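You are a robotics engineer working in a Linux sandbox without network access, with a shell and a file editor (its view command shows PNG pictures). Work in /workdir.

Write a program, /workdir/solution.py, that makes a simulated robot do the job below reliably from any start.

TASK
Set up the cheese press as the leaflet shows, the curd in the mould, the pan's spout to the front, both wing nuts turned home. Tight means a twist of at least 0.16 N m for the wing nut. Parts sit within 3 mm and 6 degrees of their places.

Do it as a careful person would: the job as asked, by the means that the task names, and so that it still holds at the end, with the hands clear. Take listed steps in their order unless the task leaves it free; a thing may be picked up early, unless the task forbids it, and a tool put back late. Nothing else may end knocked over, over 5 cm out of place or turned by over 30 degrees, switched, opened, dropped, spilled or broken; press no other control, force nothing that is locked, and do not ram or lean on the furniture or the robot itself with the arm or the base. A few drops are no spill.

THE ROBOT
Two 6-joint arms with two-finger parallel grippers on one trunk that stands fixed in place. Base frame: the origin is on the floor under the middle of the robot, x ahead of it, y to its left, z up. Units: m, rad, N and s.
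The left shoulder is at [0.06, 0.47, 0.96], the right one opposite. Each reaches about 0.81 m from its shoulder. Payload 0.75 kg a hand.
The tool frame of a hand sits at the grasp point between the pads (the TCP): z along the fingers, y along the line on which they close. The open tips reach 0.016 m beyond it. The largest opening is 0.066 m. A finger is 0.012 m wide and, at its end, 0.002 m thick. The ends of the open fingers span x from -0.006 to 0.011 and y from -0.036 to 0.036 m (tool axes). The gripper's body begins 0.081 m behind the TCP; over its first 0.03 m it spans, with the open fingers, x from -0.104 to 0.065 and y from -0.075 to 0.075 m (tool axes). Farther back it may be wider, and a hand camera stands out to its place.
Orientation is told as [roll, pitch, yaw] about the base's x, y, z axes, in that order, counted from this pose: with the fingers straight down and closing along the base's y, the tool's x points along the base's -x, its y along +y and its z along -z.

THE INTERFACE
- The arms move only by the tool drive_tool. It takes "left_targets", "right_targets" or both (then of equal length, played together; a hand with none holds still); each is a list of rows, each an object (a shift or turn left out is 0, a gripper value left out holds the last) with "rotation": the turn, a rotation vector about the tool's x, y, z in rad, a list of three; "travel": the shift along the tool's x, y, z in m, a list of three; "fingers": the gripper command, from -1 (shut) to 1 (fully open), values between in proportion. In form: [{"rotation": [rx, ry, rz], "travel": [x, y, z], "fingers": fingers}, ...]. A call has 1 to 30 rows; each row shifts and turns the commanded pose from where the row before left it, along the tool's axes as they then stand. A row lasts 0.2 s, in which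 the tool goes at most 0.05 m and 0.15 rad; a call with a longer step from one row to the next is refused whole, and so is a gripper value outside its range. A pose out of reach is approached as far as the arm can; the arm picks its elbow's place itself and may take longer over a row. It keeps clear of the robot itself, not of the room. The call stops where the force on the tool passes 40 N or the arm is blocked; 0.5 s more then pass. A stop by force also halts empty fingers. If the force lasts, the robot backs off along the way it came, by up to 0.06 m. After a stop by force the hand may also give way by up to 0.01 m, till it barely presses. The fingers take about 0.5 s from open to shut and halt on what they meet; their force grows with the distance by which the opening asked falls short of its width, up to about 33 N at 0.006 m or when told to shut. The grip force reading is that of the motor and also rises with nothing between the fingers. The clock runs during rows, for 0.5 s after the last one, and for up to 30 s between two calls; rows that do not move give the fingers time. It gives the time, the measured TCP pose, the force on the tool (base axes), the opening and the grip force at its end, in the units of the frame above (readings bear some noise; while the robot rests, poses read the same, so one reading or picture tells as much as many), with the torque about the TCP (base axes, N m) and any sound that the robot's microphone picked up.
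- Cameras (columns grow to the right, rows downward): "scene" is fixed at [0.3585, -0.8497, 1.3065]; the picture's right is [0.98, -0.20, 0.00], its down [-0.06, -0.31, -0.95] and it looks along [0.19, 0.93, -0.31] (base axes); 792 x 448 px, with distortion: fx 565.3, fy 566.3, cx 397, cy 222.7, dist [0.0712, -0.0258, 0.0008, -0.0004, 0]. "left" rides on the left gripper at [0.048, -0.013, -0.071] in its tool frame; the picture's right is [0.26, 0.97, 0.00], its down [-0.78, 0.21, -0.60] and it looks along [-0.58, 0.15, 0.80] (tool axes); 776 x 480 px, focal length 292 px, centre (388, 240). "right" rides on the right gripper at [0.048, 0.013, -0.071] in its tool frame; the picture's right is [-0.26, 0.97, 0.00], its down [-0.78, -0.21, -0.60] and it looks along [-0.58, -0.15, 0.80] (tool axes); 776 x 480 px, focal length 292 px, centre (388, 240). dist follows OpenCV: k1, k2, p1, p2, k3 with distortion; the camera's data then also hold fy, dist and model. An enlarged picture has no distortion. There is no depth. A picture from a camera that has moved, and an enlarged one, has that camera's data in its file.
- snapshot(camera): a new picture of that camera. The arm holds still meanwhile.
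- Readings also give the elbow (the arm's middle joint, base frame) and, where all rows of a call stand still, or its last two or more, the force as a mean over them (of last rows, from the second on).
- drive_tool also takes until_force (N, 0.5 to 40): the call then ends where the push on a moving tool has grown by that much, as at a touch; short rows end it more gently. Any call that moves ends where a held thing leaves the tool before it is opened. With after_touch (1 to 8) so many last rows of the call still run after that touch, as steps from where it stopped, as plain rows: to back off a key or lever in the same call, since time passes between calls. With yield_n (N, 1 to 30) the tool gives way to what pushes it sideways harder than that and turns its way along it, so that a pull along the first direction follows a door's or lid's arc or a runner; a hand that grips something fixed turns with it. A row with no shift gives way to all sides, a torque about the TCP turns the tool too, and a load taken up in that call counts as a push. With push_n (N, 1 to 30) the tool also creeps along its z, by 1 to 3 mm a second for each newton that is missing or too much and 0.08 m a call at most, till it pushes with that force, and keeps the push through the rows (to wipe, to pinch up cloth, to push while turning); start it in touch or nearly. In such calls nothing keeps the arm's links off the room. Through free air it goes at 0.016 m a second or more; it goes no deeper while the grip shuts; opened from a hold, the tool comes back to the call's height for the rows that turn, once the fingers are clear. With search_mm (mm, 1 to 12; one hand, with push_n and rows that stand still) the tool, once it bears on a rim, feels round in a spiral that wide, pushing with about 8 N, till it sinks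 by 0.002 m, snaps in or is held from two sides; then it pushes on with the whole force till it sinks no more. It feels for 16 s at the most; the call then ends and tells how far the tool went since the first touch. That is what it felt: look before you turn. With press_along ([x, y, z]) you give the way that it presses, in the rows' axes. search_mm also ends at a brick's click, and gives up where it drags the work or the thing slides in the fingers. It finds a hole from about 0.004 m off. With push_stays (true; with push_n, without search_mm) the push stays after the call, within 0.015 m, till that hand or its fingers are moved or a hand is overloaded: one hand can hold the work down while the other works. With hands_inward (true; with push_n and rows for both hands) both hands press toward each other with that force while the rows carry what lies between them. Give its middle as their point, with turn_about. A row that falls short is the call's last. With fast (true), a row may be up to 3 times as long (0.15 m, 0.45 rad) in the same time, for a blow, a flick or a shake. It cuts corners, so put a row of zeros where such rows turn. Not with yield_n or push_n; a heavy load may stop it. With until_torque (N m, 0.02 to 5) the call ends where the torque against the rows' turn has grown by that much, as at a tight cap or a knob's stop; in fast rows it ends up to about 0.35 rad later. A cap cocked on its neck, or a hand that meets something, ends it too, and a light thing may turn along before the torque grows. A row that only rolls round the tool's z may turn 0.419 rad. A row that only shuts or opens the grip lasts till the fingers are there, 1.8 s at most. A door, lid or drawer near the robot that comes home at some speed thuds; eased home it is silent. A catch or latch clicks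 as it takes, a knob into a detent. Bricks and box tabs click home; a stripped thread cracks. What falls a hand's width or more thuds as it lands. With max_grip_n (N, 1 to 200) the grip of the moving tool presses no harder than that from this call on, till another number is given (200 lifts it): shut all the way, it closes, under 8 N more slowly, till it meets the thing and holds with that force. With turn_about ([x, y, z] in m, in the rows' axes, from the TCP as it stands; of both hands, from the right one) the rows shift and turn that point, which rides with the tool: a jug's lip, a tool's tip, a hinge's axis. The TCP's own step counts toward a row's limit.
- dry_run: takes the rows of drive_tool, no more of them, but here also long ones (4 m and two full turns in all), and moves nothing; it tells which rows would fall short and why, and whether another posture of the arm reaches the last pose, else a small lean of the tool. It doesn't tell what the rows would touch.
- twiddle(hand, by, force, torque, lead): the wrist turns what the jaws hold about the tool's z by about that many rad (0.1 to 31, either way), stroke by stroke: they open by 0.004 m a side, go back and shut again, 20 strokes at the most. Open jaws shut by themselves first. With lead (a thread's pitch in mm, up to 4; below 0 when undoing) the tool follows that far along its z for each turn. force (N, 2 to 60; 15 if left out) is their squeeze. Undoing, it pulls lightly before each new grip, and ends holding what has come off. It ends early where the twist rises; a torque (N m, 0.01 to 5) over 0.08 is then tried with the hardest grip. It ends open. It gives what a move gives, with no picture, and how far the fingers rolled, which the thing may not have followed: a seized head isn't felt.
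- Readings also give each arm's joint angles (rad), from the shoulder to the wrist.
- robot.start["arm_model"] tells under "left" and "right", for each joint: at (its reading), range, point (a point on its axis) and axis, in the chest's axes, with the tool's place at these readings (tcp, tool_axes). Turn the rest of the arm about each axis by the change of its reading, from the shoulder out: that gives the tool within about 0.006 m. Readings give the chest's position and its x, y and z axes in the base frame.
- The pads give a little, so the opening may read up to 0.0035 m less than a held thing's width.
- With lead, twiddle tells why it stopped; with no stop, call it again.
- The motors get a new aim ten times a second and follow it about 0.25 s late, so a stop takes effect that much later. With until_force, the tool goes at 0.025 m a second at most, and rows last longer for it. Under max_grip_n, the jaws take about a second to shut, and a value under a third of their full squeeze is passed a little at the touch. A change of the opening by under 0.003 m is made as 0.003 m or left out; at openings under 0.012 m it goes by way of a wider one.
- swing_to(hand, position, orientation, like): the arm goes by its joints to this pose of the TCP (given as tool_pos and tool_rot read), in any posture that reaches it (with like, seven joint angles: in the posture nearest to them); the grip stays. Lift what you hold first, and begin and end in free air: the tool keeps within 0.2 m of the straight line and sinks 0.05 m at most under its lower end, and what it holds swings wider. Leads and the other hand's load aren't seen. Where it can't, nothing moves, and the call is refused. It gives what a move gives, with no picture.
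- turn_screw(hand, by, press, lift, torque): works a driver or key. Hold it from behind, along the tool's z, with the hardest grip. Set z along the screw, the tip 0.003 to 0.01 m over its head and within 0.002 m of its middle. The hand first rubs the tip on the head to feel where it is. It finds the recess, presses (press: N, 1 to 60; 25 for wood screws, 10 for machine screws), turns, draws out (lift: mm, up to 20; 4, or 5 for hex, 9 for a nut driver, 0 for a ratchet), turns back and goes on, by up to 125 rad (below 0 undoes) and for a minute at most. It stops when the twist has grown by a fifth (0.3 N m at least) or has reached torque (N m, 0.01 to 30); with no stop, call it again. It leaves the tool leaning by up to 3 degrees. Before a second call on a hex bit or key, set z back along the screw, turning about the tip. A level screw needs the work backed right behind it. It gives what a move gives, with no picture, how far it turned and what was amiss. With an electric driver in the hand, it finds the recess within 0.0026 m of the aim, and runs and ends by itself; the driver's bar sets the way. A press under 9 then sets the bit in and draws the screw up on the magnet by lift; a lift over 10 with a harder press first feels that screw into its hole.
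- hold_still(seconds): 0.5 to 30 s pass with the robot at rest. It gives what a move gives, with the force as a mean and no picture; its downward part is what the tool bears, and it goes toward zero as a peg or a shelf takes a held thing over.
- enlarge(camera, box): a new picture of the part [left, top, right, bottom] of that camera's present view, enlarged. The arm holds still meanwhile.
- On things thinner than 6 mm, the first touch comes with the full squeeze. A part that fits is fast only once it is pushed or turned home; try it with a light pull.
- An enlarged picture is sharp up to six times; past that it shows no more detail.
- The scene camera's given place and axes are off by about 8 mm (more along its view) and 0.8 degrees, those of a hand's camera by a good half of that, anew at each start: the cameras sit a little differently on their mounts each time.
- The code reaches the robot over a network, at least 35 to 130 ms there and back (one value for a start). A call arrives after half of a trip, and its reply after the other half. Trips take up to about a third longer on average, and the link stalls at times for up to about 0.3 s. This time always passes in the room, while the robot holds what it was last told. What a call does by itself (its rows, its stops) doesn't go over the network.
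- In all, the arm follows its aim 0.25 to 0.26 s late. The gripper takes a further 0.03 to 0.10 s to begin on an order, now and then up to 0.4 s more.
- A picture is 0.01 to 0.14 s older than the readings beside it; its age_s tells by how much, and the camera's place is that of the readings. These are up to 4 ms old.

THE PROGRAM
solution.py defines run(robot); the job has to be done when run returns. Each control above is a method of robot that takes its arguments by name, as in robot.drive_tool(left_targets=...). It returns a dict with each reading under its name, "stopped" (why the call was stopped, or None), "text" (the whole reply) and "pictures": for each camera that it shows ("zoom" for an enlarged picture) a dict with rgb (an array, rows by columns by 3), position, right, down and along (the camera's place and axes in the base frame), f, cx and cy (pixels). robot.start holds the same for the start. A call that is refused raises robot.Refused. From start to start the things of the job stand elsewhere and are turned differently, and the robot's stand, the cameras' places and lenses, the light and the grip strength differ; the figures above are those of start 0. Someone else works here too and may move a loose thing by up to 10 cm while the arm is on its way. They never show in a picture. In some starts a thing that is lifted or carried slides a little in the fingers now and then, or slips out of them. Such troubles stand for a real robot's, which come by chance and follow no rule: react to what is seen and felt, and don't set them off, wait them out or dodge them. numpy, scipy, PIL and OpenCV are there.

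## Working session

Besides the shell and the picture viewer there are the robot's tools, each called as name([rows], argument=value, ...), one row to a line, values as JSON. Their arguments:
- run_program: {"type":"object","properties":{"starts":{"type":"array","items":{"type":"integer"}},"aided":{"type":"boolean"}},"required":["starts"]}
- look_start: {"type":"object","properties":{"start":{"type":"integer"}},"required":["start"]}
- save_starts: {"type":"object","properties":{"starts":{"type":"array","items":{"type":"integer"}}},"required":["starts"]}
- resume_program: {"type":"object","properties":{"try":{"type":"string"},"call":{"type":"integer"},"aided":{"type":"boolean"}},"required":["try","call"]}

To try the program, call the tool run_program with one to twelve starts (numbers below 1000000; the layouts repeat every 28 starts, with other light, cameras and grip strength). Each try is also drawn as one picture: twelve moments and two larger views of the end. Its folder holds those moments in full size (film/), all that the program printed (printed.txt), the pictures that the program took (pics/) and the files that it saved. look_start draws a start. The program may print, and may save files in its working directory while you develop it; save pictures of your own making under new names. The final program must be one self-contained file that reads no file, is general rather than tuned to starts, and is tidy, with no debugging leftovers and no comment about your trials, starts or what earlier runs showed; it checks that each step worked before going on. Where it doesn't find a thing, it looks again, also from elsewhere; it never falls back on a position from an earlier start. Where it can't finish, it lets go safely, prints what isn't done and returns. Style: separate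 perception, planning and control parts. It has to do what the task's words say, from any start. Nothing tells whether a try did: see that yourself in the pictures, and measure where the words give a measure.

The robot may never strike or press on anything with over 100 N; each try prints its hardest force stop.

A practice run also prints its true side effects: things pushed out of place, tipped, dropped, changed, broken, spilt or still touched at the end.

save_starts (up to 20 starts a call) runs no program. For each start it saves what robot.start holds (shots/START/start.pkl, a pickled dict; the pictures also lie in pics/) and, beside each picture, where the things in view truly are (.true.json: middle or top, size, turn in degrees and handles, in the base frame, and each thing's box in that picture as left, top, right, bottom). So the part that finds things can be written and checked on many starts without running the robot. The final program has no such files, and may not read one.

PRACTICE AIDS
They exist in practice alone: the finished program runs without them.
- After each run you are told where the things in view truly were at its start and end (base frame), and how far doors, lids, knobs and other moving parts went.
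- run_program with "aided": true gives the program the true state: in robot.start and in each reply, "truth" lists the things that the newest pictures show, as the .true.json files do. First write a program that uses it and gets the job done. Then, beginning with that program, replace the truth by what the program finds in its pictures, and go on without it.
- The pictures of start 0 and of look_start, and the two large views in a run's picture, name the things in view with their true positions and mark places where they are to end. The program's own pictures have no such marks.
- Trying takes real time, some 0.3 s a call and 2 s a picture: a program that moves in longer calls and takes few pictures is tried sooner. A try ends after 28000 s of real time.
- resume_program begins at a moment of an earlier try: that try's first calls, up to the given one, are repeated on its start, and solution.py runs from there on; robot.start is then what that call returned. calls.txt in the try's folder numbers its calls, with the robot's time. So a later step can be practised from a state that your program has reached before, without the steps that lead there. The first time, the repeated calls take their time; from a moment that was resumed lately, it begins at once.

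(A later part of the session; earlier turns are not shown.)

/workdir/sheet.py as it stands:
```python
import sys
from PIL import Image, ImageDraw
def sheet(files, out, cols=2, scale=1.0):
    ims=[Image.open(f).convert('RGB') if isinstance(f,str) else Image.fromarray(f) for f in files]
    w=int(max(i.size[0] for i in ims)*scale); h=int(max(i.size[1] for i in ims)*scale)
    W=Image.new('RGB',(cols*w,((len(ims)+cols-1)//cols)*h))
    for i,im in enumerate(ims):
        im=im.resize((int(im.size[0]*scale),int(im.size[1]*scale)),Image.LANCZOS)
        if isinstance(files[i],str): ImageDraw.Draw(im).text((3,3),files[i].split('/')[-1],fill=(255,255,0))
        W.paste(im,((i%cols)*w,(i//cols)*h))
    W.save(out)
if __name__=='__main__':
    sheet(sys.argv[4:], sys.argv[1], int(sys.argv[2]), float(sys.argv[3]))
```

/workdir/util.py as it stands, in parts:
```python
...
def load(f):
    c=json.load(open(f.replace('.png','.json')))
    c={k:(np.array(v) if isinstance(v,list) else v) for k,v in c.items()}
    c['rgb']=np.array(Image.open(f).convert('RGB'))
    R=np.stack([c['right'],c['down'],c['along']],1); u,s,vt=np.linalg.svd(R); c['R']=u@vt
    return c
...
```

```bash
cd /workdir && cat src/d_calibration.py src/m_control.py src/tap.txt
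```

```text
# ---- Calibration: the cameras against the fingers, the joints against the counter's speckles ----

class Shot(View):
    """A picture of a hand camera, with the joint readings at which it was taken."""

    def __init__(self, picture, arm):
        super().__init__(picture, None)
        told = shift(picture["position"])
        axes = np.stack([picture["right"], picture["down"], picture["along"]], 1)
        told[:3, :3] = Rotation.from_matrix(axes).as_matrix()
        self.arm, self.opening = arm, arm.opening
        self.reading = joint_angles(arm.shoulder, told @ invert(CAMERA_MOUNT[arm.side]))
        self.calibrate()

    def calibrate(self):
        self.tool = tool_pose(self.arm.shoulder, self.reading + self.arm.offsets)
        self.pose = self.tool @ self.arm.mount
        self.blockers = [(fingers_shape(self.opening), self.tool)]

    def in_hand(self):
        """The same picture, with the tool frame for its world."""
        view = copy.copy(self)
        view.pose, view.blockers = self.arm.mount, [(fingers_shape(self.opening), HOME)]
        return view

    def free_of_fingers(self):
        mask = np.full(self.rgb.shape[:2], 255, np.uint8)
        for solid in fingers_shape(self.opening).solids:
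            outline = self.project(carry(self.tool, solid.corners))[0].clip(-9000, 9000)
            cv2.fillConvexPoly(mask, cv2.convexHull(outline.astype(np.int32)), 0)
        return cv2.erode(mask, np.ones((7, 7), np.uint8))


def calibrate_camera(arm, shots):
    views = [shot.in_hand() for shot in shots]
    for view in views:
        view.blockers = []
    spread = np.r_[[4 * MM] * 3, [0.6 * DEG] * 3]
    fits = [fit_pose(views, FingerEdges(shots[0].opening), shift(guess * MM), spread,
                     np.array([6, 3, 1.5, 1, 0.5, 0.5]) * MM, pivot=arm.mount)
            for guess in np.r_[[[0, 0, 0]], 5 * np.eye(3), -5 * np.eye(3), np.outer([10, -10], arm.mount[:3, 2])]]
    fingers, support = max(fits, key=lambda fit: fit[1])
    arm.mount = invert(fingers) @ arm.mount
    return support


class Chart:
    """A level patch of the workplace as a picture from straight above."""

    def __init__(self, low, high, cell):
        self.low, self.cell = np.array(low, float), cell
        rows, columns = np.ceil((np.array(high) - low) / cell).astype(int)
        self.spots = self.spot(np.stack(np.meshgrid(np.arange(columns), np.arange(rows)), -1))

    def spot(self, pixels):
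        return self.low + np.asarray(pixels)[..., ::-1] * self.cell

    def pixel(self, spots):
        return ((np.asarray(spots)[..., :2] - self.low) / self.cell)[..., ::-1]

    def draw(self, shot, height):
        """The shot as it looks on this level, and how squarely it sees each spot (0: not at all)."""
        points = np.dstack([self.spots, np.full(self.spots.shape[:2], height)])
        pixels = shot.project(points)[0].astype(np.float32)
        seen = cv2.remap(shot.free_of_fingers(), pixels, None, cv2.INTER_NEAREST) > 0
        steepness = (shot.eye[2] - height) / norm(points - shot.eye, axis=-1)
        return cv2.remap(shot.rgb, pixels, None, cv2.INTER_LINEAR), (seen * steepness).astype(np.float32)


WORKPLACE = ([0.2, -0.85], [0.9, 0.85])
USUAL_COUNTER_HEIGHT = 0.91


def speckles(shot, chart, height):
    picture, quality = chart.draw(shot, height)
    grey = cv2.cvtColor(picture, cv2.COLOR_RGB2GRAY)
    mask = cv2.erode(np.uint8(quality > 0.6), np.ones((11, 11), np.uint8))
    sift = cv2.SIFT_create(2500, contrastThreshold=0.012)
    unique = {point.pt: point for point in sift.detect(grey, mask) if point.size < 8}
    points, looks = sift.compute(grey, [cv2.KeyPoint(*point.pt, point.size, 0) for point in unique.values()])
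    return chart.spot(np.reshape([point.pt for point in points], (-1, 2))), looks


def common_speckles(first, second):
    """The same spots of the counter in two charts, which may lie some centimetres apart."""
    (spots_a, looks_a), (spots_b, looks_b) = first, second
    if min(len(spots_a), len(spots_b)) < 20:
        return None
    near = np.uint8(cdist(spots_a, spots_b) < 0.09)
    matches = cv2.BFMatcher().knnMatch(looks_a, looks_b, 2, near)
    pairs = np.array([(m[0].queryIdx, m[0].trainIdx) for m in matches
                      if len(m) == 2 and m[0].distance < 0.75 * m[1].distance])
    if len(pairs) < 20:
        return None
    a, b = spots_a[pairs[:, 0]], spots_b[pairs[:, 1]]
    agree = cv2.findHomography(a, b, cv2.RANSAC, 1.2 * MM)[1].ravel() > 0
    keep = np.flatnonzero(agree)[::1 + agree.sum() // 50]
    return (a[keep], b[keep]) if agree.sum() >= 15 else None


def calibrate_joints(arms, shots):
    """Finds the joints' offsets and the counter's height; returns that height and the misfit left."""
    chart = Chart(*WORKPLACE, 1.2 * MM)
    features = [speckles(shot, chart, USUAL_COUNTER_HEIGHT) for shot in shots]
    owners, rays = [], []
    for i, j in itertools.combinations(range(len(shots)), 2):
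        common = common_speckles(features[i], features[j])
        if common is not None:
            owners += [(i, j)] * len(common[0])
            rays.append([carry(invert(shots[k].pose), np.insert(spots, 2, USUAL_COUNTER_HEIGHT, axis=1))
                         for k, spots in zip((i, j), common)])
    if len(owners) < 200:
        raise Trouble("the counter shows too little pattern to calibrate the arms")
    owners, rays = np.array(owners).T, np.concatenate(rays, axis=1)
    arm_of = [arms.index(shot.arm) for shot in shots]
    shoulders, mounts = np.array([arm.shoulder for arm in arms]), np.array([arm.mount for arm in arms])
    readings = np.array([shot.reading for shot in shots])
    jitter = np.r_[[0.1 * MM] * 3, [0.5e-3] * 3]
    spread = np.r_[0.03, np.tile(np.r_[0.02, 0.02, 0.02, 0.06, 0.03, 0.06, [0.15 * MM] * 3, [1.5e-3] * 3], len(arms)),
                   np.tile(jitter, len(shots))]

    def unpack(x):
        x = x * spread
        per_arm, per_shot = x[1:1 + 12 * len(arms)].reshape(-1, 12), x[1 + 12 * len(arms):].reshape(-1, 6)
        return USUAL_COUNTER_HEIGHT + x[0], per_arm[:, :6], mounts @ nudge(per_arm[:, 6:]), nudge(per_shot)

    def gaps(x):
        height, offsets, cameras, shakes = unpack(x)
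        poses = (tool_pose(shoulders[arm_of], readings + offsets[arm_of]) @ cameras[arm_of] @ shakes)[owners]
        ways = np.einsum("...ij,...j->...i", poses[..., :3, :3], rays)
        spots = poses[..., :2, 3] + ways[..., :2] * (height - poses[..., 2:3, 3]) / ways[..., 2:]
        return spots[0] - spots[1]

    x = np.zeros(len(spread))
    for tolerance in np.array([40, 10, 4, 2, 1, 0.6, 0.6, 0.6]) * MM:
        gap = gaps(x)
        weight = np.repeat(1 / (1 + (gap ** 2).sum(1) / tolerance ** 2) / tolerance, 2)
        slope = np.stack([(gaps(x + step) - gap).ravel() * 1e3 for step in 1e-3 * np.eye(len(x))], 1) * weight[:, None]
        x -= np.linalg.solve(slope.T @ slope + np.eye(len(x)), slope.T @ (gap.ravel() * weight) + x)
    height, offsets, cameras, _ = unpack(x)
    for arm, offset, camera in zip(arms, offsets, cameras):
        arm.offsets, arm.mount = offset, camera
    for shot in shots:
        shot.calibrate()
    return height, np.median(norm(gaps(x), axis=1))


# ======================================================================================
# CONTROL
# ======================================================================================

class Arm:
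    """One arm with its calibration. Postures are true joint angles: readings plus offsets."""

    FRICTION = np.array([2.5, 2.0, 8.5, 1.2, 2.2, 4.0]) * 1e-3
    FRICTION_BY_LOAD = np.array([0, 0.65, 0, 0.45, 0.8, 0])
    FINGERS_DOWN = turn(Y, math.pi)

    def __init__(self, robot, side):
        self.robot, self.side = robot, side
        self.mirror = np.array([-1, 1, 1, -1, 1, -1] if side == "left" else [1] * 6)
        self.shoulder = np.array(robot.start["chest position"]) + [0.06, -0.47 * self.mirror[0], 0]
        self.offsets, self.mount = np.zeros(6), CAMERA_MOUNT[side]
        self.aim = None
        self.note(robot.start)

    def note(self, reply):
        tool = shift(reply[f"{self.side}_tool_pos"]) @ self.FINGERS_DOWN
        tool[:3, :3] = Rotation.from_euler("xyz", reply[f"{self.side}_tool_rot"]).as_matrix() @ tool[:3, :3]
        coarse = np.delete(reply[f"{self.side}_joint angles"], 2) * self.mirror
        fine = joint_angles(self.shoulder, tool)
        self.reading = fine if np.all(abs(fine - coarse) < 0.01) else coarse
        self.opening = reply[f"{self.side}_width"]
        self.force = np.array(reply[f"{self.side}_force"])
        self.moment = np.array(reply[f"{self.side}_moment"])
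        self.stopped = reply.get("stopped")

    @property
    def q(self):
        return self.reading + self.offsets

    @property
    def tool(self):
        return tool_pose(self.shoulder, self.q)

    def posture(self, tool):
        return joint_angles(self.shoulder, tool)

    def sag(self, q):
        """How far gravity pulls each joint from its aim."""
        upper, fore, wrist, tool = link_poses(self.shoulder, q)
        hand, arm = tool[..., :3, 2], fore[..., :3, 2]
        levers = [0 * hand, 2.5 * hand + 8.3 * arm + 15.3 * upper[..., :3, :3] @ unit(UPPER_ARM),
                  1.1 * hand + 8.7 * arm, 9.8 * hand, 3.8 * hand, -1.7 * tool[..., :3, 0]]
        axes = [0 * hand, upper[..., :3, 1], upper[..., :3, 1], arm, wrist[..., :3, 1], hand]
        return 1e-3 * np.stack([(np.cross(lever, -Z) * axis).sum(-1) for lever, axis in zip(levers, axes)], -1)

    def swing(self, q):
        """An absolute move through free air, after which the motors' aim is known."""
        aim = q - self.offsets - self.sag(q)
        tool = tool_pose(self.shoulder, aim)
        turned = Rotation.from_matrix((tool @ self.FINGERS_DOWN)[:3, :3]).as_euler("xyz")
        self.note(self.robot.swing_to(hand=self.side, position=place_of(tool).tolist(), orientation=turned.tolist(),
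                                      like=np.insert(aim * self.mirror, 2, 0).tolist()))
        self.aim = aim

    def lag(self):
        return self.aim - self.reading + self.sag(self.q)

    def paced(self, path, speed):
        """Postures along a path, one for each row, easing in and out."""
        path = np.concatenate([[self.q], path])
        tools = tool_pose(self.shoulder, path)
        steps = difference(tools[:-1], tools[1:])
        rows = np.maximum(norm(steps[:, :3], axis=1) / (0.2 * speed), norm(steps[:, 3:], axis=1) / min(0.3, 2 * speed))
        rows = np.r_[0, np.cumsum(np.maximum(rows, abs(np.diff(path, axis=0)).max(1) / 0.3) + 1e-9)]
        count = math.ceil(rows[-1]) + (2 if rows[-1] > 1 else 0)
        pace = np.minimum(np.minimum(np.arange(1, count + 1) / 2, np.arange(count, 0, -1) / 3), 1)
        marks = np.cumsum(pace) / pace.sum() * rows[-1]
        return np.stack([np.interp(marks, rows, column) for column in path.T], 1)

    def send(self, aims, fingers=None, **options):
        """Plays joint aims as rows. False if the robot stopped on the way."""
        for first in range(0, len(aims), 30):
            chunk = np.concatenate([[self.aim], aims[first:first + 30]])
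            tools = tool_pose(self.shoulder, chunk)
            steps = difference(tools[:-1], tools[1:])
            rows = [{"travel": step[:3].tolist(), "rotation": step[3:].tolist()} for step in steps]
            if fingers is not None:
                rows[0]["fingers"] = float(np.clip(2 * fingers / FULL_OPENING - 1, -1, 1))
            if norm(steps[:, :3], axis=1).max() > 0.049 or norm(steps[:, 3:], axis=1).max() > 0.149:
                options["fast"] = True
            self.note(self.robot.drive_tool(**{f"{self.side}_targets": rows}, **options))
            self.aim = chunk[-1]
            if self.stopped:
                return False
        return True

    def aims(self, postures):
        """The aims that take the arm through postures: each joint is led by its sag and its friction."""
        last, way, ways = self.q, np.zeros(6), []
        for q in postures:
            moving = abs(q - last) > 7e-4
            way, last = np.where(moving, np.sign(q - last), way), np.where(moving, q, last)
            ways.append(way)
        sag = self.sag(postures)
        return postures - self.offsets - sag + np.array(ways) * (self.FRICTION + self.FRICTION_BY_LOAD * abs(sag))

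    def follow(self, path, speed=0.2, rest=0, **options):
        aims = self.aims(self.paced(path, speed))
        return self.send(np.concatenate([aims, aims[-1:].repeat(rest, 0)]), **options)

    def line(self, start, end):
        """Postures along the straight way between two tool poses."""
        step = difference(start, end)
        shares = np.linspace(0, 1, 2 + int(norm(step[:3]) / 0.01 + norm(step[3:]) / 0.05))[1:]
        return self.posture(start @ nudge(shares[:, None] * step))

    def glide(self, tool, speed=0.1, rest=0, **options):
        path = self.line(self.tool, tool)
        if np.isnan(path).any():
            raise Trouble(f"the {self.side} arm does not reach there")
        return self.follow(path, speed, rest, **options)

    def set_fingers(self, opening, rows=1, **options):
        self.send(self.aim[None].repeat(rows, 0), opening, **options)

    def snapshot(self):
        return Shot(self.robot.snapshot(camera=self.side)["pictures"][self.side], self)

    def close_up(self, points, margin=1.15):
        """An enlarged picture round the given points."""
        frame = View({"rgb": np.zeros((*PICTURE_SIZE[::-1], 3)), "f": FOCAL_LENGTH, "cx": PICTURE_SIZE[0] / 2,
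                      "cy": PICTURE_SIZE[1] / 2}, self.tool @ self.mount)
        pixels = frame.project(points)[0].clip(0, PICTURE_SIZE)
        size = PICTURE_SIZE * np.clip((np.ptp(pixels, axis=0) / PICTURE_SIZE).max() * margin + 0.04, 1 / 6, 1)
        corner = ((pixels.min(0) + pixels.max(0) - size) / 2).clip(0, PICTURE_SIZE - size)
        window = np.r_[corner, corner + size].round().astype(int).tolist()
        return Shot(self.robot.enlarge(camera=self.side, box=window)["pictures"]["zoom"], self)


# ---- development only ----
import pickle as _pk, time as _tm, traceback as _tb
class Tap:
    def __init__(s, robot):
        s._r = robot; s.start = robot.start; s.Refused = robot.Refused; s.log = []; s.last = robot.start; s.truth = {}; s._see(robot.start)
    def _see(s, r):
        if r.get("truth"): s.truth_now = r["truth"]
    def __getattr__(s, name):
        f = getattr(s._r, name)
        def g(**kw):
            t = _tm.time(); r = f(**kw); s._see(r)
            e = {k: v for k, v in r.items() if k != "pictures"}
            e["pictures"] = {c: {k: v for k, v in p.items() if k != "rgb"} for c, p in r.get("pictures", {}).items()}
            e.update(n=len(s.log) + 1, name=name, kw=kw, real=_tm.time() - t, wall=t); s.log.append(e)
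            if "time_s" in r: s.last = r
            return r
        return g
    def save(s): _pk.dump(s.log, open("log.pkl", "wb"))
np.set_printoptions(precision=2, suppress=True, linewidth=200)
```

```bash
cd /workdir && cat dev.py; cat mkcal.py; cat calall.py; sed -n 1,200p exp/e8.py; tail -n +2 exp/cal.txt | cut -c1-220 | tail -40; ls runs; cat t15.py
```

```text
import json, glob, pickle, os, sys, time
from PIL import Image
for _f in sorted(glob.glob('/workdir/src/[a-z]_*.py')): exec(compile(open(_f).read(), _f, 'exec'))
np.set_printoptions(precision=2,suppress=True,linewidth=200)
from sheet import sheet
def picture(f):
    c=json.load(open(f.replace('.png','.json')))
    c={k:(np.array(v) if isinstance(v,list) else v) for k,v in c.items()}
    c['rgb']=np.array(Image.open(f).convert('RGB')); return c
def rawpose(c):
    T=shift(c['position']); u,s,vt=np.linalg.svd(np.stack([c['right'],c['down'],c['along']],1)); T[:3,:3]=u@vt; return T
def draw(view,bodies,scale=1,crop=None,step=None,col=(255,0,255),others=()):
    im=cv2.resize(view.rgb,None,fx=scale,fy=scale,interpolation=cv2.INTER_CUBIC)
    for i,(s,T) in enumerate(bodies):
        P,_=visible_edges(view,s,T,[b for j,b in enumerate(bodies) if j!=i]+list(others),step or s.radius/30)
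        for u in (view.project(P)[0]+.5)*scale-.5: cv2.circle(im,(int(u[0]*16),int(u[1]*16)),12,col,-1,cv2.LINE_AA,4)
    if crop is not None:
        x0,y0,x1,y1=(np.array(crop)*scale).astype(int); im=im[max(0,y0):y1,max(0,x0):x1]
    return im
def measure(make,par,views,poses,spread,reaches=(2,1,.6,.4,.4,.4),fixed=(),sig=3.0,tool_fit=True):
    """fit shape parameters (mm) and one pose per view"""
    par=dict(par); names=[k for k in par if k not in fixed]; poses=[p.copy() for p in poses]; p0=dict(par); tot=np.zeros((len(views),6))
    for reach in reaches:
        rows=[];nv=len(views)
        for i,v in enumerate(views):
            s=(make(i,**par)); T=poses[i]; eye=carry(invert(T),v.eye); step=s.radius/50
            P,D=s.edges(eye,step); Pw=carry(T,P); m=v.shows(Pw,[(s,T)]); piv=shift(carry(T,s.centre))
            tr=trace_edges(v,Pw[m],D[m]@T[:3,:3].T,piv,reach*MM)
            G=np.zeros((m.sum(),len(names)+6*nv)); G[:,len(names)+6*i:len(names)+6*i+6]=tr.gain
            for j,k in enumerate(names):
                for e in (1e-3,-1e-3,1e-4):
                    P2=make(i,**{**par,k:par[k]+e}).edges(eye,step)[0]
                    if P2.shape==P.shape and abs(P2-P).max()<1e-4: G[:,j]=(((P2-P)[m]@T[:3,:3].T)*tr.gain[:,:3]).sum(1)/e; break
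                else: print('no jac',k)
            tr.gain=G; rows.append(vars(tr).values())
        tr=EdgeTrace(*joined(rows)); sp=np.r_[[sig]*len(names),np.tile(spread,nv)]; st=np.zeros(len(sp))
        cur=np.r_[[par[k]-p0[k] for k in names],tot.ravel()]
        for tol in (3,2.5,2,1.5,1.2):
            o,t=matched_edges(tr,st,tol); W=tr.gain.T*t*.3
            H=W@tr.gain+np.diag(sp**-2.); st=np.linalg.solve(H,W@o-cur/sp**2)
        for j,k in enumerate(names): par[k]+=st[j]
        for i in range(nv):
            piv=shift(carry(poses[i],make(i,**par).centre)); d=st[len(names)+6*i:][:6]; tot[i]+=d; poses[i]=piv@nudge(d)@invert(piv)@poses[i]
    sd=np.sqrt(np.diag(np.linalg.inv(H)))
    print(' '.join(f'{k}={par[k]:.2f}({sd[j]:.2f})' for j,k in enumerate(names)),'support %.2f'%t.mean())
    return par,poses
class FakeRobot:
    def __init__(s,start): s.start=pickle.load(open(f'/workdir/shots/{start%28}/start.pkl','rb'))
def truth_of(start): return json.load(open(f'/workdir/shots/{start%28}/pics/000_scene.true.json'))['things']
def load_survey(run,n=16,cal=True):
    start=int(run.split('start')[-1]); rb=FakeRobot(start); arms={s:Arm(rb,s) for s in ('right','left')}
    fs=[f for f in sorted(glob.glob(f'/workdir/runs/{run}/pics/*.png')) if not f.split('/')[-1].startswith('000') and f[:-4].endswith(('left','right'))][:n]
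    shots=[Shot(picture(f),arms[f[:-4].split('_')[-1]]) for f in fs]
    cf=f'/workdir/runs/{run}/cal.pkl'; h=None
    if cal:
        if not os.path.exists(cf):
            for a in arms.values(): calibrate_camera(a,[s for s in shots if s.arm is a])
            for s in shots: s.calibrate()
            h=calibrate_joints(list(arms.values()),shots)[0]
            pickle.dump((h,{k:(a.offsets,a.mount) for k,a in arms.items()}),open(cf,'wb'))
        h,c=pickle.load(open(cf,'rb'))
        for k,a in arms.items(): a.offsets,a.mount=c[k]
        for s in shots: s.calibrate()
    return arms,shots,h
def true_pose(t,height=None):
    """pose with origin at the foot, for upright things"""
    return shift([*t['centre'][:2],t['foot_top_z'][0]])@turn(Z,t['yaw']*DEG)
def measure_shared(make,par,groups,spread,reaches=(2,1,.6,.4,.4,.4),fixed=(),sig=3.0,jit=(3e-4,3e-4,3e-4,1e-3,1e-3,1e-3)):
    """groups: [(views,pose)]; one pose for each group"""
    par=dict(par); names=[k for k in par if k not in fixed]; poses=[g[1].copy() for g in groups]; p0=dict(par); nv=len(groups); tot=np.zeros((nv,6))
    for reach in reaches:
        rows=[]; s=make(**par); step=s.radius/40
        for i,(views,_) in enumerate(groups):
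          for v in views:
            T=poses[i]; eye=carry(invert(T),v.eye)
            P,D=s.edges(eye,step); Pw=carry(T,P); m=v.shows(Pw,[(s,T)]); piv=shift(carry(T,s.centre))
            if m.sum()<10: continue
            tr=trace_edges(v,Pw[m],D[m]@T[:3,:3].T,piv,reach*MM)
            G=np.zeros((m.sum(),len(names)+6*nv)); G[:,len(names)+6*i:len(names)+6*i+6]=tr.gain
            for j,k in enumerate(names):
                for e in (1e-3,-1e-3,1e-4):
                    P2=make(**{**par,k:par[k]+e}).edges(eye,step)[0]
                    if P2.shape==P.shape and abs(P2-P).max()<1e-4: G[:,j]=(((P2-P)[m]@T[:3,:3].T)*tr.gain[:,:3]).sum(1)/e; break
            tr.gain=G; rows.append(vars(tr).values())
        tr=EdgeTrace(*joined(rows)); sp=np.r_[[sig]*len(names),np.tile(spread,nv)]; st=np.zeros(len(sp))
        cur=np.r_[[par[k]-p0[k] for k in names],tot.ravel()]
        for tol in (3,2.5,2,1.5,1.2):
            o,t=matched_edges(tr,st,tol); W=tr.gain.T*t*.3
            H=W@tr.gain+np.diag(sp**-2.); st=np.linalg.solve(H,W@o-cur/sp**2)
        for j,k in enumerate(names): par[k]+=st[j]
        for i in range(nv):
            piv=shift(carry(poses[i],s.centre)); d=st[len(names)+6*i:][:6]; tot[i]+=d; poses[i]=piv@nudge(d)@invert(piv)@poses[i]
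    sd=np.sqrt(np.diag(np.linalg.inv(H)))
    print(' '.join(f'{k}={par[k]:.2f}({sd[j]:.2f})' for j,k in enumerate(names)),'support %.2f'%t.mean())
    return par,poses
import glob,pickle,numpy as np
C={}
for f in sorted(glob.glob('/workdir/runs/01[03]_start*/cal.pkl')+glob.glob('/workdir/runs/sv_start*/cal.pkl')):
    s=int(f.split('start')[-1].split('/')[0]); h,c=pickle.load(open(f,'rb'))
    st=pickle.load(open(f'/workdir/shots/{s}/start.pkl','rb'))
    C[s]=(np.round(st['pictures']['scene']['position'],4).tolist(),round(float(h),5),{k:(v[0].round(5).tolist(),v[1].round(6).tolist()) for k,v in c.items()})
open('/workdir/exp/cal.txt','w').write('CAL = '+repr(C)+'''
PARK = np.array([-0.2,-0.8,1.85,0,1.8,0])
def dev_start(robot):
    s = min(CAL, key=lambda k: norm(np.array(CAL[k][0]) - robot.start['pictures']['scene']['position']))
    arms = {k: Arm(robot, k) for k in ('right', 'left')}
    for k, a in arms.items():
        a.offsets, a.mount = map(np.array, CAL[s][2][k]); a.mount[:3,:3] = Rotation.from_matrix(a.mount[:3,:3]).as_matrix()
        q = a.q; q[1] -= .3; q[4] = 1.9; a.swing(q)
    return s, arms, CAL[s][1]
def run(robot):
    robot = Tap(robot)
    try: main(robot)
    except Exception: _tb.print_exc(file=__import__('sys').stdout)
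    robot.save()
def resumed(robot, s):
    arms = {k: Arm(robot, k) for k in ('right', 'left')}
    for k, a in arms.items():
        a.offsets, a.mount = map(np.array, CAL[s][2][k]); a.mount[:3,:3] = Rotation.from_matrix(a.mount[:3,:3]).as_matrix(); a.swing(a.q)
    return arms['right'], arms['left']
def tpose(t): return shift([*t['centre'][:2], t['foot_top_z'][0]]) @ turn(Z, t['yaw'] * DEG)
def named(robot, n): return [t for t in robot.truth_now if t['name'] == n]
def tell(robot, n, tag=''): print(tag, '#', len(robot.log), [(t['centre'], t['yaw'], t['tilt'], t['foot_top_z']) for t in named(robot, n)])
def settle(a, T, n=3, tol=.5e-3):
    for i in range(n):
        a.glide(T, .05, rest=2); e = place_of(a.tool) - place_of(T)
        if norm(e[:2]) < tol: break
    return e * 1e3
def azim(a, p): return math.atan2(p[1] - a.shoulder[1], p[0] - a.shoulder[0])
''')
import os; os.environ['OMP_NUM_THREADS']='1'; os.environ['OPENBLAS_NUM_THREADS']='1'
exec(open('dev.py').read()); cv2.setNumThreads(1)
for r in sys.argv[1:]:
    try:
        arms,shots,h=load_survey(r); print(r,'%.4f'%h,[np.degrees(a.offsets).round(1).tolist() for a in arms.values()],[(difference(CAMERA_MOUNT[a.side],a.mount)[:3]*1e3).round(1).tolist() for a in arms.values()],flush=True)
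    except Exception as e: print(r,e)
SURVEY = np.array([[0.29, 0.34, 0.75, 0.74, 1.63, 1.43], [0.7, -0.11, 1.35, 0.41, 1.23, 2.07], [-0.31, 0.15, 1.0, 0.23, 1.41, 2.77], [-0.34, -0.53, 1.69, 0.67, 1.55, 1.22], [0.75,-0.15,1.2,0,1.95,0.0], [1.14, -0.03, 1.29, -0.7, 1.4, -2.69], [0.77, 0.13, 1.08, -0.45, 1.31, -2.56], [0.22, 0.3, 0.82, -0.93, 1.91, -2.85]])
PARK = np.array([-0.2,-0.8,1.85,0,1.8,0])
def run(robot):
    robot = Tap(robot); S = []
    for side in ("right", "left"):
        a = Arm(robot, side)
        q = a.q; q[1] -= .3; q[4] = 1.9; a.swing(q)
        for q in SURVEY * a.mirror:
            a.follow([q], 0.3, rest=1); S.append((side, 'big', q, a.q, a.aim, a.stopped))
            robot.snapshot(camera=side)
        a.follow([PARK * a.mirror], .3)
    _pk.dump(S, open('servo.pkl', 'wb')); robot.save()
PARK = np.array([-0.2,-0.8,1.85,0,1.8,0])
def dev_start(robot):
    s = min(CAL, key=lambda k: norm(np.array(CAL[k][0]) - robot.start['pictures']['scene']['position']))
    arms = {k: Arm(robot, k) for k in ('right', 'left')}
    for k, a in arms.items():
        a.offsets, a.mount = map(np.array, CAL[s][2][k]); a.mount[:3,:3] = Rotation.from_matrix(a.mount[:3,:3]).as_matrix()
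        q = a.q; q[1] -= .3; q[4] = 1.9; a.swing(q)
    return s, arms, CAL[s][1]
def run(robot):
    robot = Tap(robot)
    try: main(robot)
    except Exception: _tb.print_exc(file=__import__('sys').stdout)
    robot.save()
def resumed(robot, s):
    arms = {k: Arm(robot, k) for k in ('right', 'left')}
    for k, a in arms.items():
        a.offsets, a.mount = map(np.array, CAL[s][2][k]); a.mount[:3,:3] = Rotation.from_matrix(a.mount[:3,:3]).as_matrix(); a.swing(a.q)
    return arms['right'], arms['left']
def tpose(t): return shift([*t['centre'][:2], t['foot_top_z'][0]]) @ turn(Z, t['yaw'] * DEG)
def named(robot, n): return [t for t in robot.truth_now if t['name'] == n]
def tell(robot, n, tag=''): print(tag, '#', len(robot.log), [(t['centre'], t['yaw'], t['tilt'], t['foot_top_z']) for t in named(robot, n)])
def settle(a, T, n=3, tol=.5e-3):
    for i in range(n):
        a.glide(T, .05, rest=2); e = place_of(a.tool) - place_of(T)
        if norm(e[:2]) < tol: break
    return e * 1e3
def azim(a, p): return math.atan2(p[1] - a.shoulder[1], p[0] - a.shoulder[0])
003_start3
004_start8
005_start3
006_start3
006_start7
007_start3
008_start3
009_start3
010_start0
010_start1
010_start2
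010_start3
010_start4
010_start5
011_start3
012_start3
013_start10
013_start11
013_start12
013_start13
013_start14
013_start15
013_start16
013_start6
013_start7
013_start8
013_start9
014_start7
015_start7
016_start7
017_start7
018_start7
exec(open('dev.py').read())
I=[]
for r in sys.argv[1:]:
    arms,shots,h=load_survey(r); ch=Chart([.22,-.7],[.92,.8],1.6*MM)
    D=[ch.draw(s,h+.012) for s in shots]; P=np.array([d[0] for d in D]); Q=np.array([d[1] for d in D])
    W=Q**8; img=(P*W[...,None]).sum(0)/(W.sum(0)[...,None]+1e-9)
    I.append(np.uint8(img)[::-1,::-1])
sheet(I,'/tmp/s.png',2)
```

```bash
cd /workdir && head -60 truth_all.txt; cat shots/0/pics/000_scene.true.json | head -80; cat exp/e12.py
```

```text
== 0 [0.3585, -0.8497, 1.3065] [0.1897, 0.9302, -0.3141] 565.3
   press base         [0.567, 0.145, 1.032] [0.24, 0.16, 0.235] -114.0 0 [0.915, 1.15] 
   drip pan           [0.601, 0.557, 0.934] [0.12, 0.148, 0.018] -90.0 0 [0.925, 0.943] 
   draining grid      [0.678, 0.382, 0.942] [0.111, 0.111, 0.034] -87.0 0 [0.925, 0.959] 
   cheese mould       [0.458, 0.374, 0.962] [0.078, 0.078, 0.075] 139.0 0 [0.925, 1.0] 
   wrapped curd       [0.468, 0.487, 0.952] [0.066, 0.066, 0.055] -90.0 0 [0.925, 0.98] 
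   follower disc      [0.43, 0.602, 0.939] [0.071, 0.071, 0.028] 50.0 0 [0.925, 0.953] 
   pusher block       [0.446, -0.113, 0.957] [0.036, 0.036, 0.064] -49.0 0 [0.925, 0.989] 
   pressure bar       [0.644, -0.208, 0.935] [0.232, 0.036, 0.02] -93.0 0 [0.925, 0.945] 
   press spring       [0.414, -0.193, 0.935] [0.018, 0.018, 0.04] 90.0 0 [0.915, 0.955] 
   spring washer      [0.558, -0.224, 0.935] [0.026, 0.026, 0.005] -93.0 0 [0.933, 0.938] 
   press spring       [0.397, -0.304, 0.923] [0.018, 0.018, 0.04] -96.0 90 [0.912, 0.935] 
   spring washer      [0.555, -0.288, 0.935] [0.026, 0.026, 0.005] -93.0 0 [0.933, 0.938] 
   wing nut           [0.475, -0.208, 0.934] [0.046, 0.018, 0.024] 128.0 90 [0.925, 0.943] 
   wing nut           [0.47, -0.274, 0.937] [0.046, 0.018, 0.024] -93.0 0 [0.925, 0.949] 
   press parts board  [0.559, -0.204, 0.928] [0.32, 0.27, 0.026] -93.0 0 [0.915, 0.941] 
   dairy board        [0.552, 0.472, 0.92] [0.32, 0.27, 0.01] -90.0 0 [0.915, 0.925] 
== 1 [0.2486, -0.849, 1.4819] [0.2621, 0.8285, -0.4948] 524.7
   press base         [0.534, 0.095, 1.032] [0.24, 0.16, 0.235] -178.0 0 [0.915, 1.15] 
   drip pan           [0.496, 0.479, 0.934] [0.12, 0.148, 0.018] -92.0 0 [0.925, 0.943] 
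   draining grid      [0.503, 0.282, 0.942] [0.111, 0.111, 0.034] -137.0 0 [0.925, 0.959] 
   cheese mould       [0.369, 0.314, 0.962] [0.078, 0.078, 0.075] -178.0 0 [0.925, 1.0] 
   wrapped curd       [0.36, 0.414, 0.952] [0.066, 0.066, 0.055] -92.0 0 [0.925, 0.98] 
   follower disc      [0.372, 0.58, 0.935] [0.071, 0.071, 0.028] -179.0 11 [0.914, 0.956] 
   pusher block       [0.293, -0.053, 0.933] [0.036, 0.036, 0.064] -169.0 90 [0.914, 0.952] 
   pressure bar       [0.538, -0.283, 0.935] [0.232, 0.036, 0.02] -89.0 0 [0.925, 0.945] 
   press spring       [0.495, -0.131, 0.945] [0.018, 0.018, 0.04] -26.0 0 [0.925, 0.965] 
   spring washer      [0.453, -0.304, 0.935] [0.026, 0.026, 0.005] -89.0 0 [0.933, 0.938] 
   press spring       [0.395, -0.18, 0.945] [0.018, 0.018, 0.04] -113.0 0 [0.925, 0.965] 
   spring washer      [0.454, -0.369, 0.935] [0.026, 0.026, 0.005] -89.0 0 [0.933, 0.938] 
   wing nut           [0.367, -0.265, 0.937] [0.046, 0.018, 0.024] -89.0 0 [0.925, 0.949] 
   wing nut           [0.346, -0.354, 0.934] [0.046, 0.018, 0.024] 37.0 90 [0.925, 0.943] 
   press parts board  [0.453, -0.284, 0.928] [0.32, 0.27, 0.026] -89.0 0 [0.915, 0.941] 
   dairy board        [0.444, 0.396, 0.92] [0.32, 0.27, 0.01] -92.0 0 [0.915, 0.925] 
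== 2 [0.2943, -0.8372, 1.5049] [0.1923, 0.839, -0.509] 533.2
   press base         [0.573, 0.105, 1.032] [0.24, 0.16, 0.235] -92.0 0 [0.915, 1.15] 
   drip pan           [0.52, 0.523, 0.934] [0.12, 0.148, 0.018] 108.0 0 [0.925, 0.943] 
   draining grid      [0.508, 0.348, 0.942] [0.111, 0.111, 0.034] -97.0 0 [0.925, 0.959] 
   cheese mould       [0.364, 0.352, 0.962] [0.078, 0.078, 0.075] -1.0 0 [0.925, 1.0] 
   wrapped curd       [0.366, 0.467, 0.952] [0.066, 0.066, 0.055] -4.0 0 [0.925, 0.98] 
   follower disc      [0.373, 0.597, 0.939] [0.071, 0.071, 0.028] 30.0 0 [0.925, 0.953] 
   pusher block       [0.384, -0.085, 0.957] [0.036, 0.036, 0.064] 178.0 0 [0.925, 0.989] 
   pressure bar       [0.509, -0.267, 0.935] [0.232, 0.036, 0.02] 94.0 0 [0.925, 0.945] 
   press spring       [0.578, -0.128, 0.945] [0.018, 0.018, 0.04] -60.0 0 [0.925, 0.965] 
   spring washer      [0.438, -0.241, 0.935] [0.026, 0.026, 0.005] -93.0 0 [0.933, 0.938] 
   press spring       [0.396, -0.149, 0.945] [0.018, 0.018, 0.04] 100.0 0 [0.925, 0.965] 
   spring washer      [0.435, -0.306, 0.935] [0.026, 0.026, 0.005] -93.0 0 [0.933, 0.938] 
   wing nut           [0.335, -0.249, 0.934] [0.046, 0.018, 0.024] -146.0 90 [0.925, 0.943] 
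   wing nut           [0.344, -0.311, 0.934] [0.046, 0.018, 0.024] -48.0 90 [0.925, 0.943] 
   press parts board  [0.439, -0.221, 0.928] [0.32, 0.27, 0.026] -93.0 0 [0.915, 0.941] 
   dairy board        [0.453, 0.431, 0.92] [0.32, 0.27, 0.01] -97.0 0 [0.915, 0.925] 
== 3 [-0.0398, -0.9442, 1.2824] [0.5648, 0.7867, -0.2493] 591.5
   press base         [0.506, -0.035, 1.032] [0.24, 0.16, 0.235] -91.0 0 [0.915, 1.15] 
   drip pan           [0.508, 0.4, 0.934] [0.12, 0.148, 0.018] -90.0 0 [0.925, 0.943] 
   draining grid      [0.534, 0.178, 0.942] [0.111, 0.111, 0.034] 104.0 0 [0.925, 0.959] 
   cheese mould       [0.385, 0.215, 0.962] [0.078, 0.078, 0.075] -90.0 0 [0.925, 1.0] 
   wrapped curd       [0.375, 0.33, 0.952] [0.066, 0.066, 0.055] -90.0 0 [0.925, 0.98] 
   follower disc      [0.393, 0.516, 0.929] [0.071, 0.071, 0.028] 6.0 0 [0.915, 0.943] 
   pusher block       [0.352, -0.485, 0.957] [0.036, 0.036, 0.064] -97.0 0 [0.925, 0.989] 
   pressure bar       [0.563, -0.424, 0.935] [0.232, 0.036, 0.02] 92.0 0 [0.925, 0.945] 
{"time_s": 0.0, "things": [{"name": "press base", "centre": [0.567, 0.145, 1.032], "size": [0.24, 0.16, 0.235], "yaw": -114.0, "tilt": 0, "foot_top_z": [0.915, 1.15], "box": [338, 115, 444, 271]}, {"name": "drip pan", "centre": [0.601, 0.557, 0.934], "size": [0.12, 0.148, 0.018], "yaw": -90.0, "tilt": 0, "foot_top_z": [0.925, 0.943], "box": [347, 173, 403, 191]}, {"name": "draining grid", "centre": [0.678, 0.382, 0.942], "size": [0.111, 0.111, 0.034], "yaw": -87.0, "tilt": 0, "foot_top_z": [0.925, 0.959], "box": [398, 193, 445, 210]}, {"name": "cheese mould", "centre": [0.458, 0.374, 0.962], "size": [0.078, 0.078, 0.075], "yaw": 139.0, "tilt": 0, "foot_top_z": [0.925, 1.0], "box": [308, 172, 346, 215]}, {"name": "wrapped curd", "centre": [0.468, 0.487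, 0.952], "size": [0.066, 0.066, 0.055], "yaw": -90.0, "tilt": 0, "foot_top_z": [0.925, 0.98], "box": [315, 171, 338, 174]}, {"name": "follower disc", "centre": [0.43, 0.602, 0.939], "size": [0.071, 0.071, 0.028], "yaw": 50.0, "tilt": 0, "foot_top_z": [0.925, 0.953], "box": [295, 173, 312, 187]}, {"name": "pusher block", "centre": [0.446, -0.113, 0.957], "size": [0.036, 0.036, 0.064], "yaw": -49.0, "tilt": 0, "foot_top_z": [0.925, 0.989], "box": [336, 265, 363, 313]}, {"name": "pressure bar", "centre": [0.644, -0.208, 0.935], "size": [0.232, 0.036, 0.02], "yaw": -93.0, "tilt": 0, "foot_top_z": [0.925, 0.945], "box": [468, 276, 549, 375]}, {"name": "press spring", "centre": [0.414, -0.193, 0.935], "size": [0.018, 0.018, 0.04], "yaw": 90.0, "tilt": 0, "foot_top_z": [0.915, 0.955], "box": [325, 313, 340, 346]}, {"name": "spring washer", "centre": [0.558, -0.224, 0.935], "size": [0.026, 0.026, 0.005], "yaw": -93.0, "tilt": 0, "foot_top_z": [0.933, 0.938], "box": [435, 323, 456, 337]}, {"name": "press spring", "centre": [0.397, -0.304, 0.923], "size": [0.018, 0.018, 0.04], "yaw": -96.0, "tilt": 90, "foot_top_z": [0.912, 0.935], "box": [309, 380, 345, 398]}, {"name": "spring washer", "centre": [0.555, -0.288, 0.935], "size": [0.026, 0.026, 0.005], "yaw": -93.0, "tilt": 0, "foot_top_z": [0.933, 0.938], "box": [446, 349, 469, 365]}, {"name": "wing nut", "centre": [0.475, -0.208, 0.934], "size": [0.046, 0.018, 0.024], "yaw": 128.0, "tilt": 90, "foot_top_z": [0.925, 0.943], "box": [368, 321, 398, 343]}, {"name": "wing nut", "centre": [0.47, -0.274, 0.937], "size": [0.046, 0.018, 0.024], "yaw": -93.0, "tilt": 0, "foot_top_z": [0.925, 0.949], "box": [378, 339, 395, 370]}, {"name": "press parts board", "centre": [0.559, -0.204, 0.928], "size": [0.32, 0.27, 0.026], "yaw": -93.0, "tilt":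 0, "foot_top_z": [0.915, 0.941], "box": [336, 276, 588, 422]}, {"name": "dairy board", "centre": [0.552, 0.472, 0.92], "size": [0.32, 0.27, 0.01], "yaw": -90.0, "tilt": 0, "foot_top_z": [0.915, 0.925], "box": [305, 179, 431, 222]}]}def main(robot):
    R, L = resumed(robot, 7)
    H = np.array([[-0.00051, -0.81902, -0.57376, 0.01337], [-1.0, 0.00047, 0.00023, -0.0009], [8e-05, 0.57376, -0.81902, 0.02872], [0.0, 0.0, 0.0, 1.0]])
    N = shift([0,0,-.0045]) @ R.tool @ H; c = place_of(N).copy(); pts = np.r_[carry(N, SHAPES['nut'].corners), [c - [0,0,.03], c + [0,0,.04]]]
    def look(tag, T=None, pic=True):
        e = None if T is None else np.r_[(place_of(R.tool) - place_of(T))*1e3, wrap(heading(R.tool,1)-heading(T,1))/DEG].round(1)
        if pic: R.close_up(pts)
        n = [t for t in named(robot, 'wing nut') if t['centre'][2] > 1]
        print(tag, e, 'w %.1f' % (R.opening*1e3), 'M', R.moment, R.stopped or '', *([[(t['yaw'], t['tilt'], t['foot_top_z'][0]) for t in n], [(t['centre'], t['yaw']) for t in named(robot,'press base')]] if pic else []))
    R.glide(R.tool @ shift([0,0,-.035]), .05); R.set_fingers(.066)
    L.follow([PARK * L.mirror], .3)
    az = azim(R, c); lean = 55*DEG
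    def at(a, z): return shift(c + [0,0,z]) @ leaning(a, lean, 0) @ shift(-FINGER_TIP + [0,0,.004])
    wing = heading(N); a = az + wrap(wing - az - .8, math.pi/2) + .8; print('az', az/DEG, 'start', a/DEG)
    kind = int(round((wing - a) / (math.pi/2))) % 2
    R.glide(at(az, .04), .1); R.glide(at(a, .018), .1)
    for k in range(36):
        z = .018 if kind else .008
        R.follow(R.posture(np.array([at(b, z) for b in np.linspace(heading(R.tool, 2), a, 12)[1:]])), .6, rest=1)
        R.set_fingers(0, 2); look('%d shut' % k, at(a, z), False) if k < 4 else 0
        c[2] -= .00125/4
        ok = R.follow(R.posture(np.array([at(b, z) for b in np.linspace(a, a - math.pi/2, 12)[1:]])), .07 if k < 2 else .14, rest=1, **({'until_torque': .25} if k > 7 else {}))
        look('%d turned' % k, at(a - math.pi/2, z), k % 4 == 3 or k < 2)
        R.set_fingers(.066, 1); kind = 1 - kind
        if not ok: break
    look('end')
```

View /workdir/start0/pics/000_scene.png

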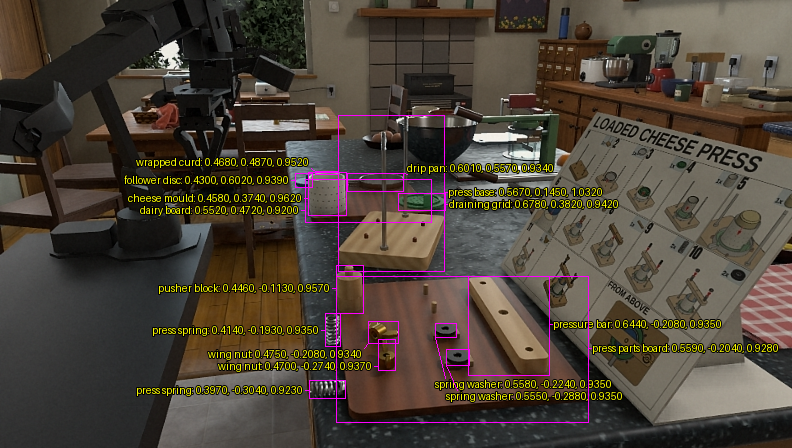

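```bash
cd /workdir && ls runs/003_start3/pics runs/004_start8/pics pics | head -70; python3 - <<'E'
import json,numpy as np
for s in range(28):
    T=json.load(open(f'shots/{s}/pics/000_scene.true.json'))['things']
    b=[t for t in T if t['name']=='press base'][0]
    c=np.array(b['centre'][:2]); a=np.radians(b['yaw']); u=np.array([np.cos(a),np.sin(a)])
    R=np.array([.06,-.47]);L=np.array([.06,.47])
    rods=[c+.095*u,c-.095*u]
    print(s,b['centre'][:2],int(b['yaw']),'ctr R%.2f L%.2f'%(np.linalg.norm(c-R),np.linalg.norm(c-L)),' rods',' '.join('R%.2f/L%.2f'%(np.linalg.norm(r-R),np.linalg.norm(r-L)) for r in rods))
E
```

```text
pics:
a.png
b.png
fm_006_start3_left.npy
fm_006_start3_right.npy
fm_006_start7_left.npy
fm_006_start7_right.npy
leaf.png
parts.png
sheet0.png
sheet1.png
sheet2.png
sheet3.png

runs/003_start3/pics:
000_left.json
000_left.png
000_right.json
000_right.png
000_scene.json
000_scene.png
001_zoom.json
001_zoom.png
002_zoom.json
002_zoom.png
003_zoom.json
003_zoom.png
004_zoom.json
004_zoom.png
005_zoom.json
005_zoom.png
006_zoom.json
006_zoom.png
007_zoom.json
007_zoom.png
008_zoom.json
008_zoom.png
009_zoom.json
009_zoom.png
010_zoom.json
010_zoom.png
011_right.json
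011_right.png

runs/004_start8/pics:
000_left.json
000_left.png
000_right.json
000_right.png
000_scene.json
000_scene.png
0 [0.567, 0.145] -114 ctr R0.80 L0.60  rods R0.71/L0.62 R0.89/L0.60
1 [0.534, 0.095] -178 ctr R0.74 L0.60  rods R0.68/L0.54 R0.80/L0.68
2 [0.573, 0.105] -92 ctr R0.77 L0.63  rods R0.70/L0.69 R0.85/L0.58
3 [0.506, -0.035] -91 ctr R0.62 L0.67  rods R0.56/L0.75 R0.69/L0.61
4 [0.583, -0.121] 174 ctr R0.63 L0.79  rods R0.56/L0.72 R0.70/L0.86
5 [0.539, 0.129] -84 ctr R0.77 L0.59  rods R0.70/L0.65 R0.84/L0.53
6 [0.574, 0.165] 179 ctr R0.82 L0.60  rods R0.76/L0.52 R0.88/L0.68
7 [0.441, -0.012] -6 ctr R0.60 L0.61  rods R0.65/L0.68 R0.55/L0.55
8 [0.481, 0.123] -88 ctr R0.73 L0.55  rods R0.65/L0.61 R0.80/L0.49
9 [0.451, 0.134] 153 ctr R0.72 L0.52  rods R0.72/L0.42 R0.74/L0.61
10 [0.478, 0.166] -154 ctr R0.76 L0.52  rods R0.68/L0.48 R0.84/L0.57
11 [0.524, 0.097] 31 ctr R0.73 L0.60  rods R0.82/L0.63 R0.64/L0.57
12 [0.517, -0.046] -1 ctr R0.62 L0.69  rods R0.70/L0.76 R0.56/L0.63
13 [0.519, 0.123] -68 ctr R0.75 L0.58  rods R0.71/L0.66 R0.80/L0.50
14 [0.56, -0.08] -90 ctr R0.63 L0.74  rods R0.58/L0.82 R0.70/L0.68
15 [0.533, 0.084] 17 ctr R0.73 L0.61  rods R0.81/L0.67 R0.65/L0.56
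16 [0.431, 0.138] 49 ctr R0.71 L0.50  rods R0.81/L0.51 R0.62/L0.51
17 [0.485, -0.035] -7 ctr R0.61 L0.66  rods R0.67/L0.73 R0.56/L0.59
18 [0.48, 0.172] 170 ctr R0.77 L0.51  rods R0.73/L0.43 R0.81/L0.60
19 [0.558, 0.131] 156 ctr R0.78 L0.60  rods R0.76/L0.51 R0.81/L0.70
20 [0.481, 0.065] 96 ctr R0.68 L0.58  rods R0.75/L0.52 R0.62/L0.66
21 [0.543, 0.105] 26 ctr R0.75 L0.61  rods R0.84/L0.65 R0.67/L0.57
22 [0.435, 0.134] -63 ctr R0.71 L0.50  rods R0.67/L0.59 R0.76/L0.42
23 [0.443, -0.072] -2 ctr R0.55 L0.66  rods R0.62/L0.73 R0.49/L0.61
24 [0.531, 0.04] -22 ctr R0.69 L0.64  rods R0.73/L0.73 R0.67/L0.55
25 [0.447, 0.019] 155 ctr R0.62 L0.59  rods R0.61/L0.51 R0.65/L0.68
26 [0.436, -0.01] 101 ctr R0.59 L0.61  rods R0.66/L0.53 R0.54/L0.70
27 [0.508, 0.055] -176 ctr R0.69 L0.61  rods R0.63/L0.55 R0.76/L0.68
```

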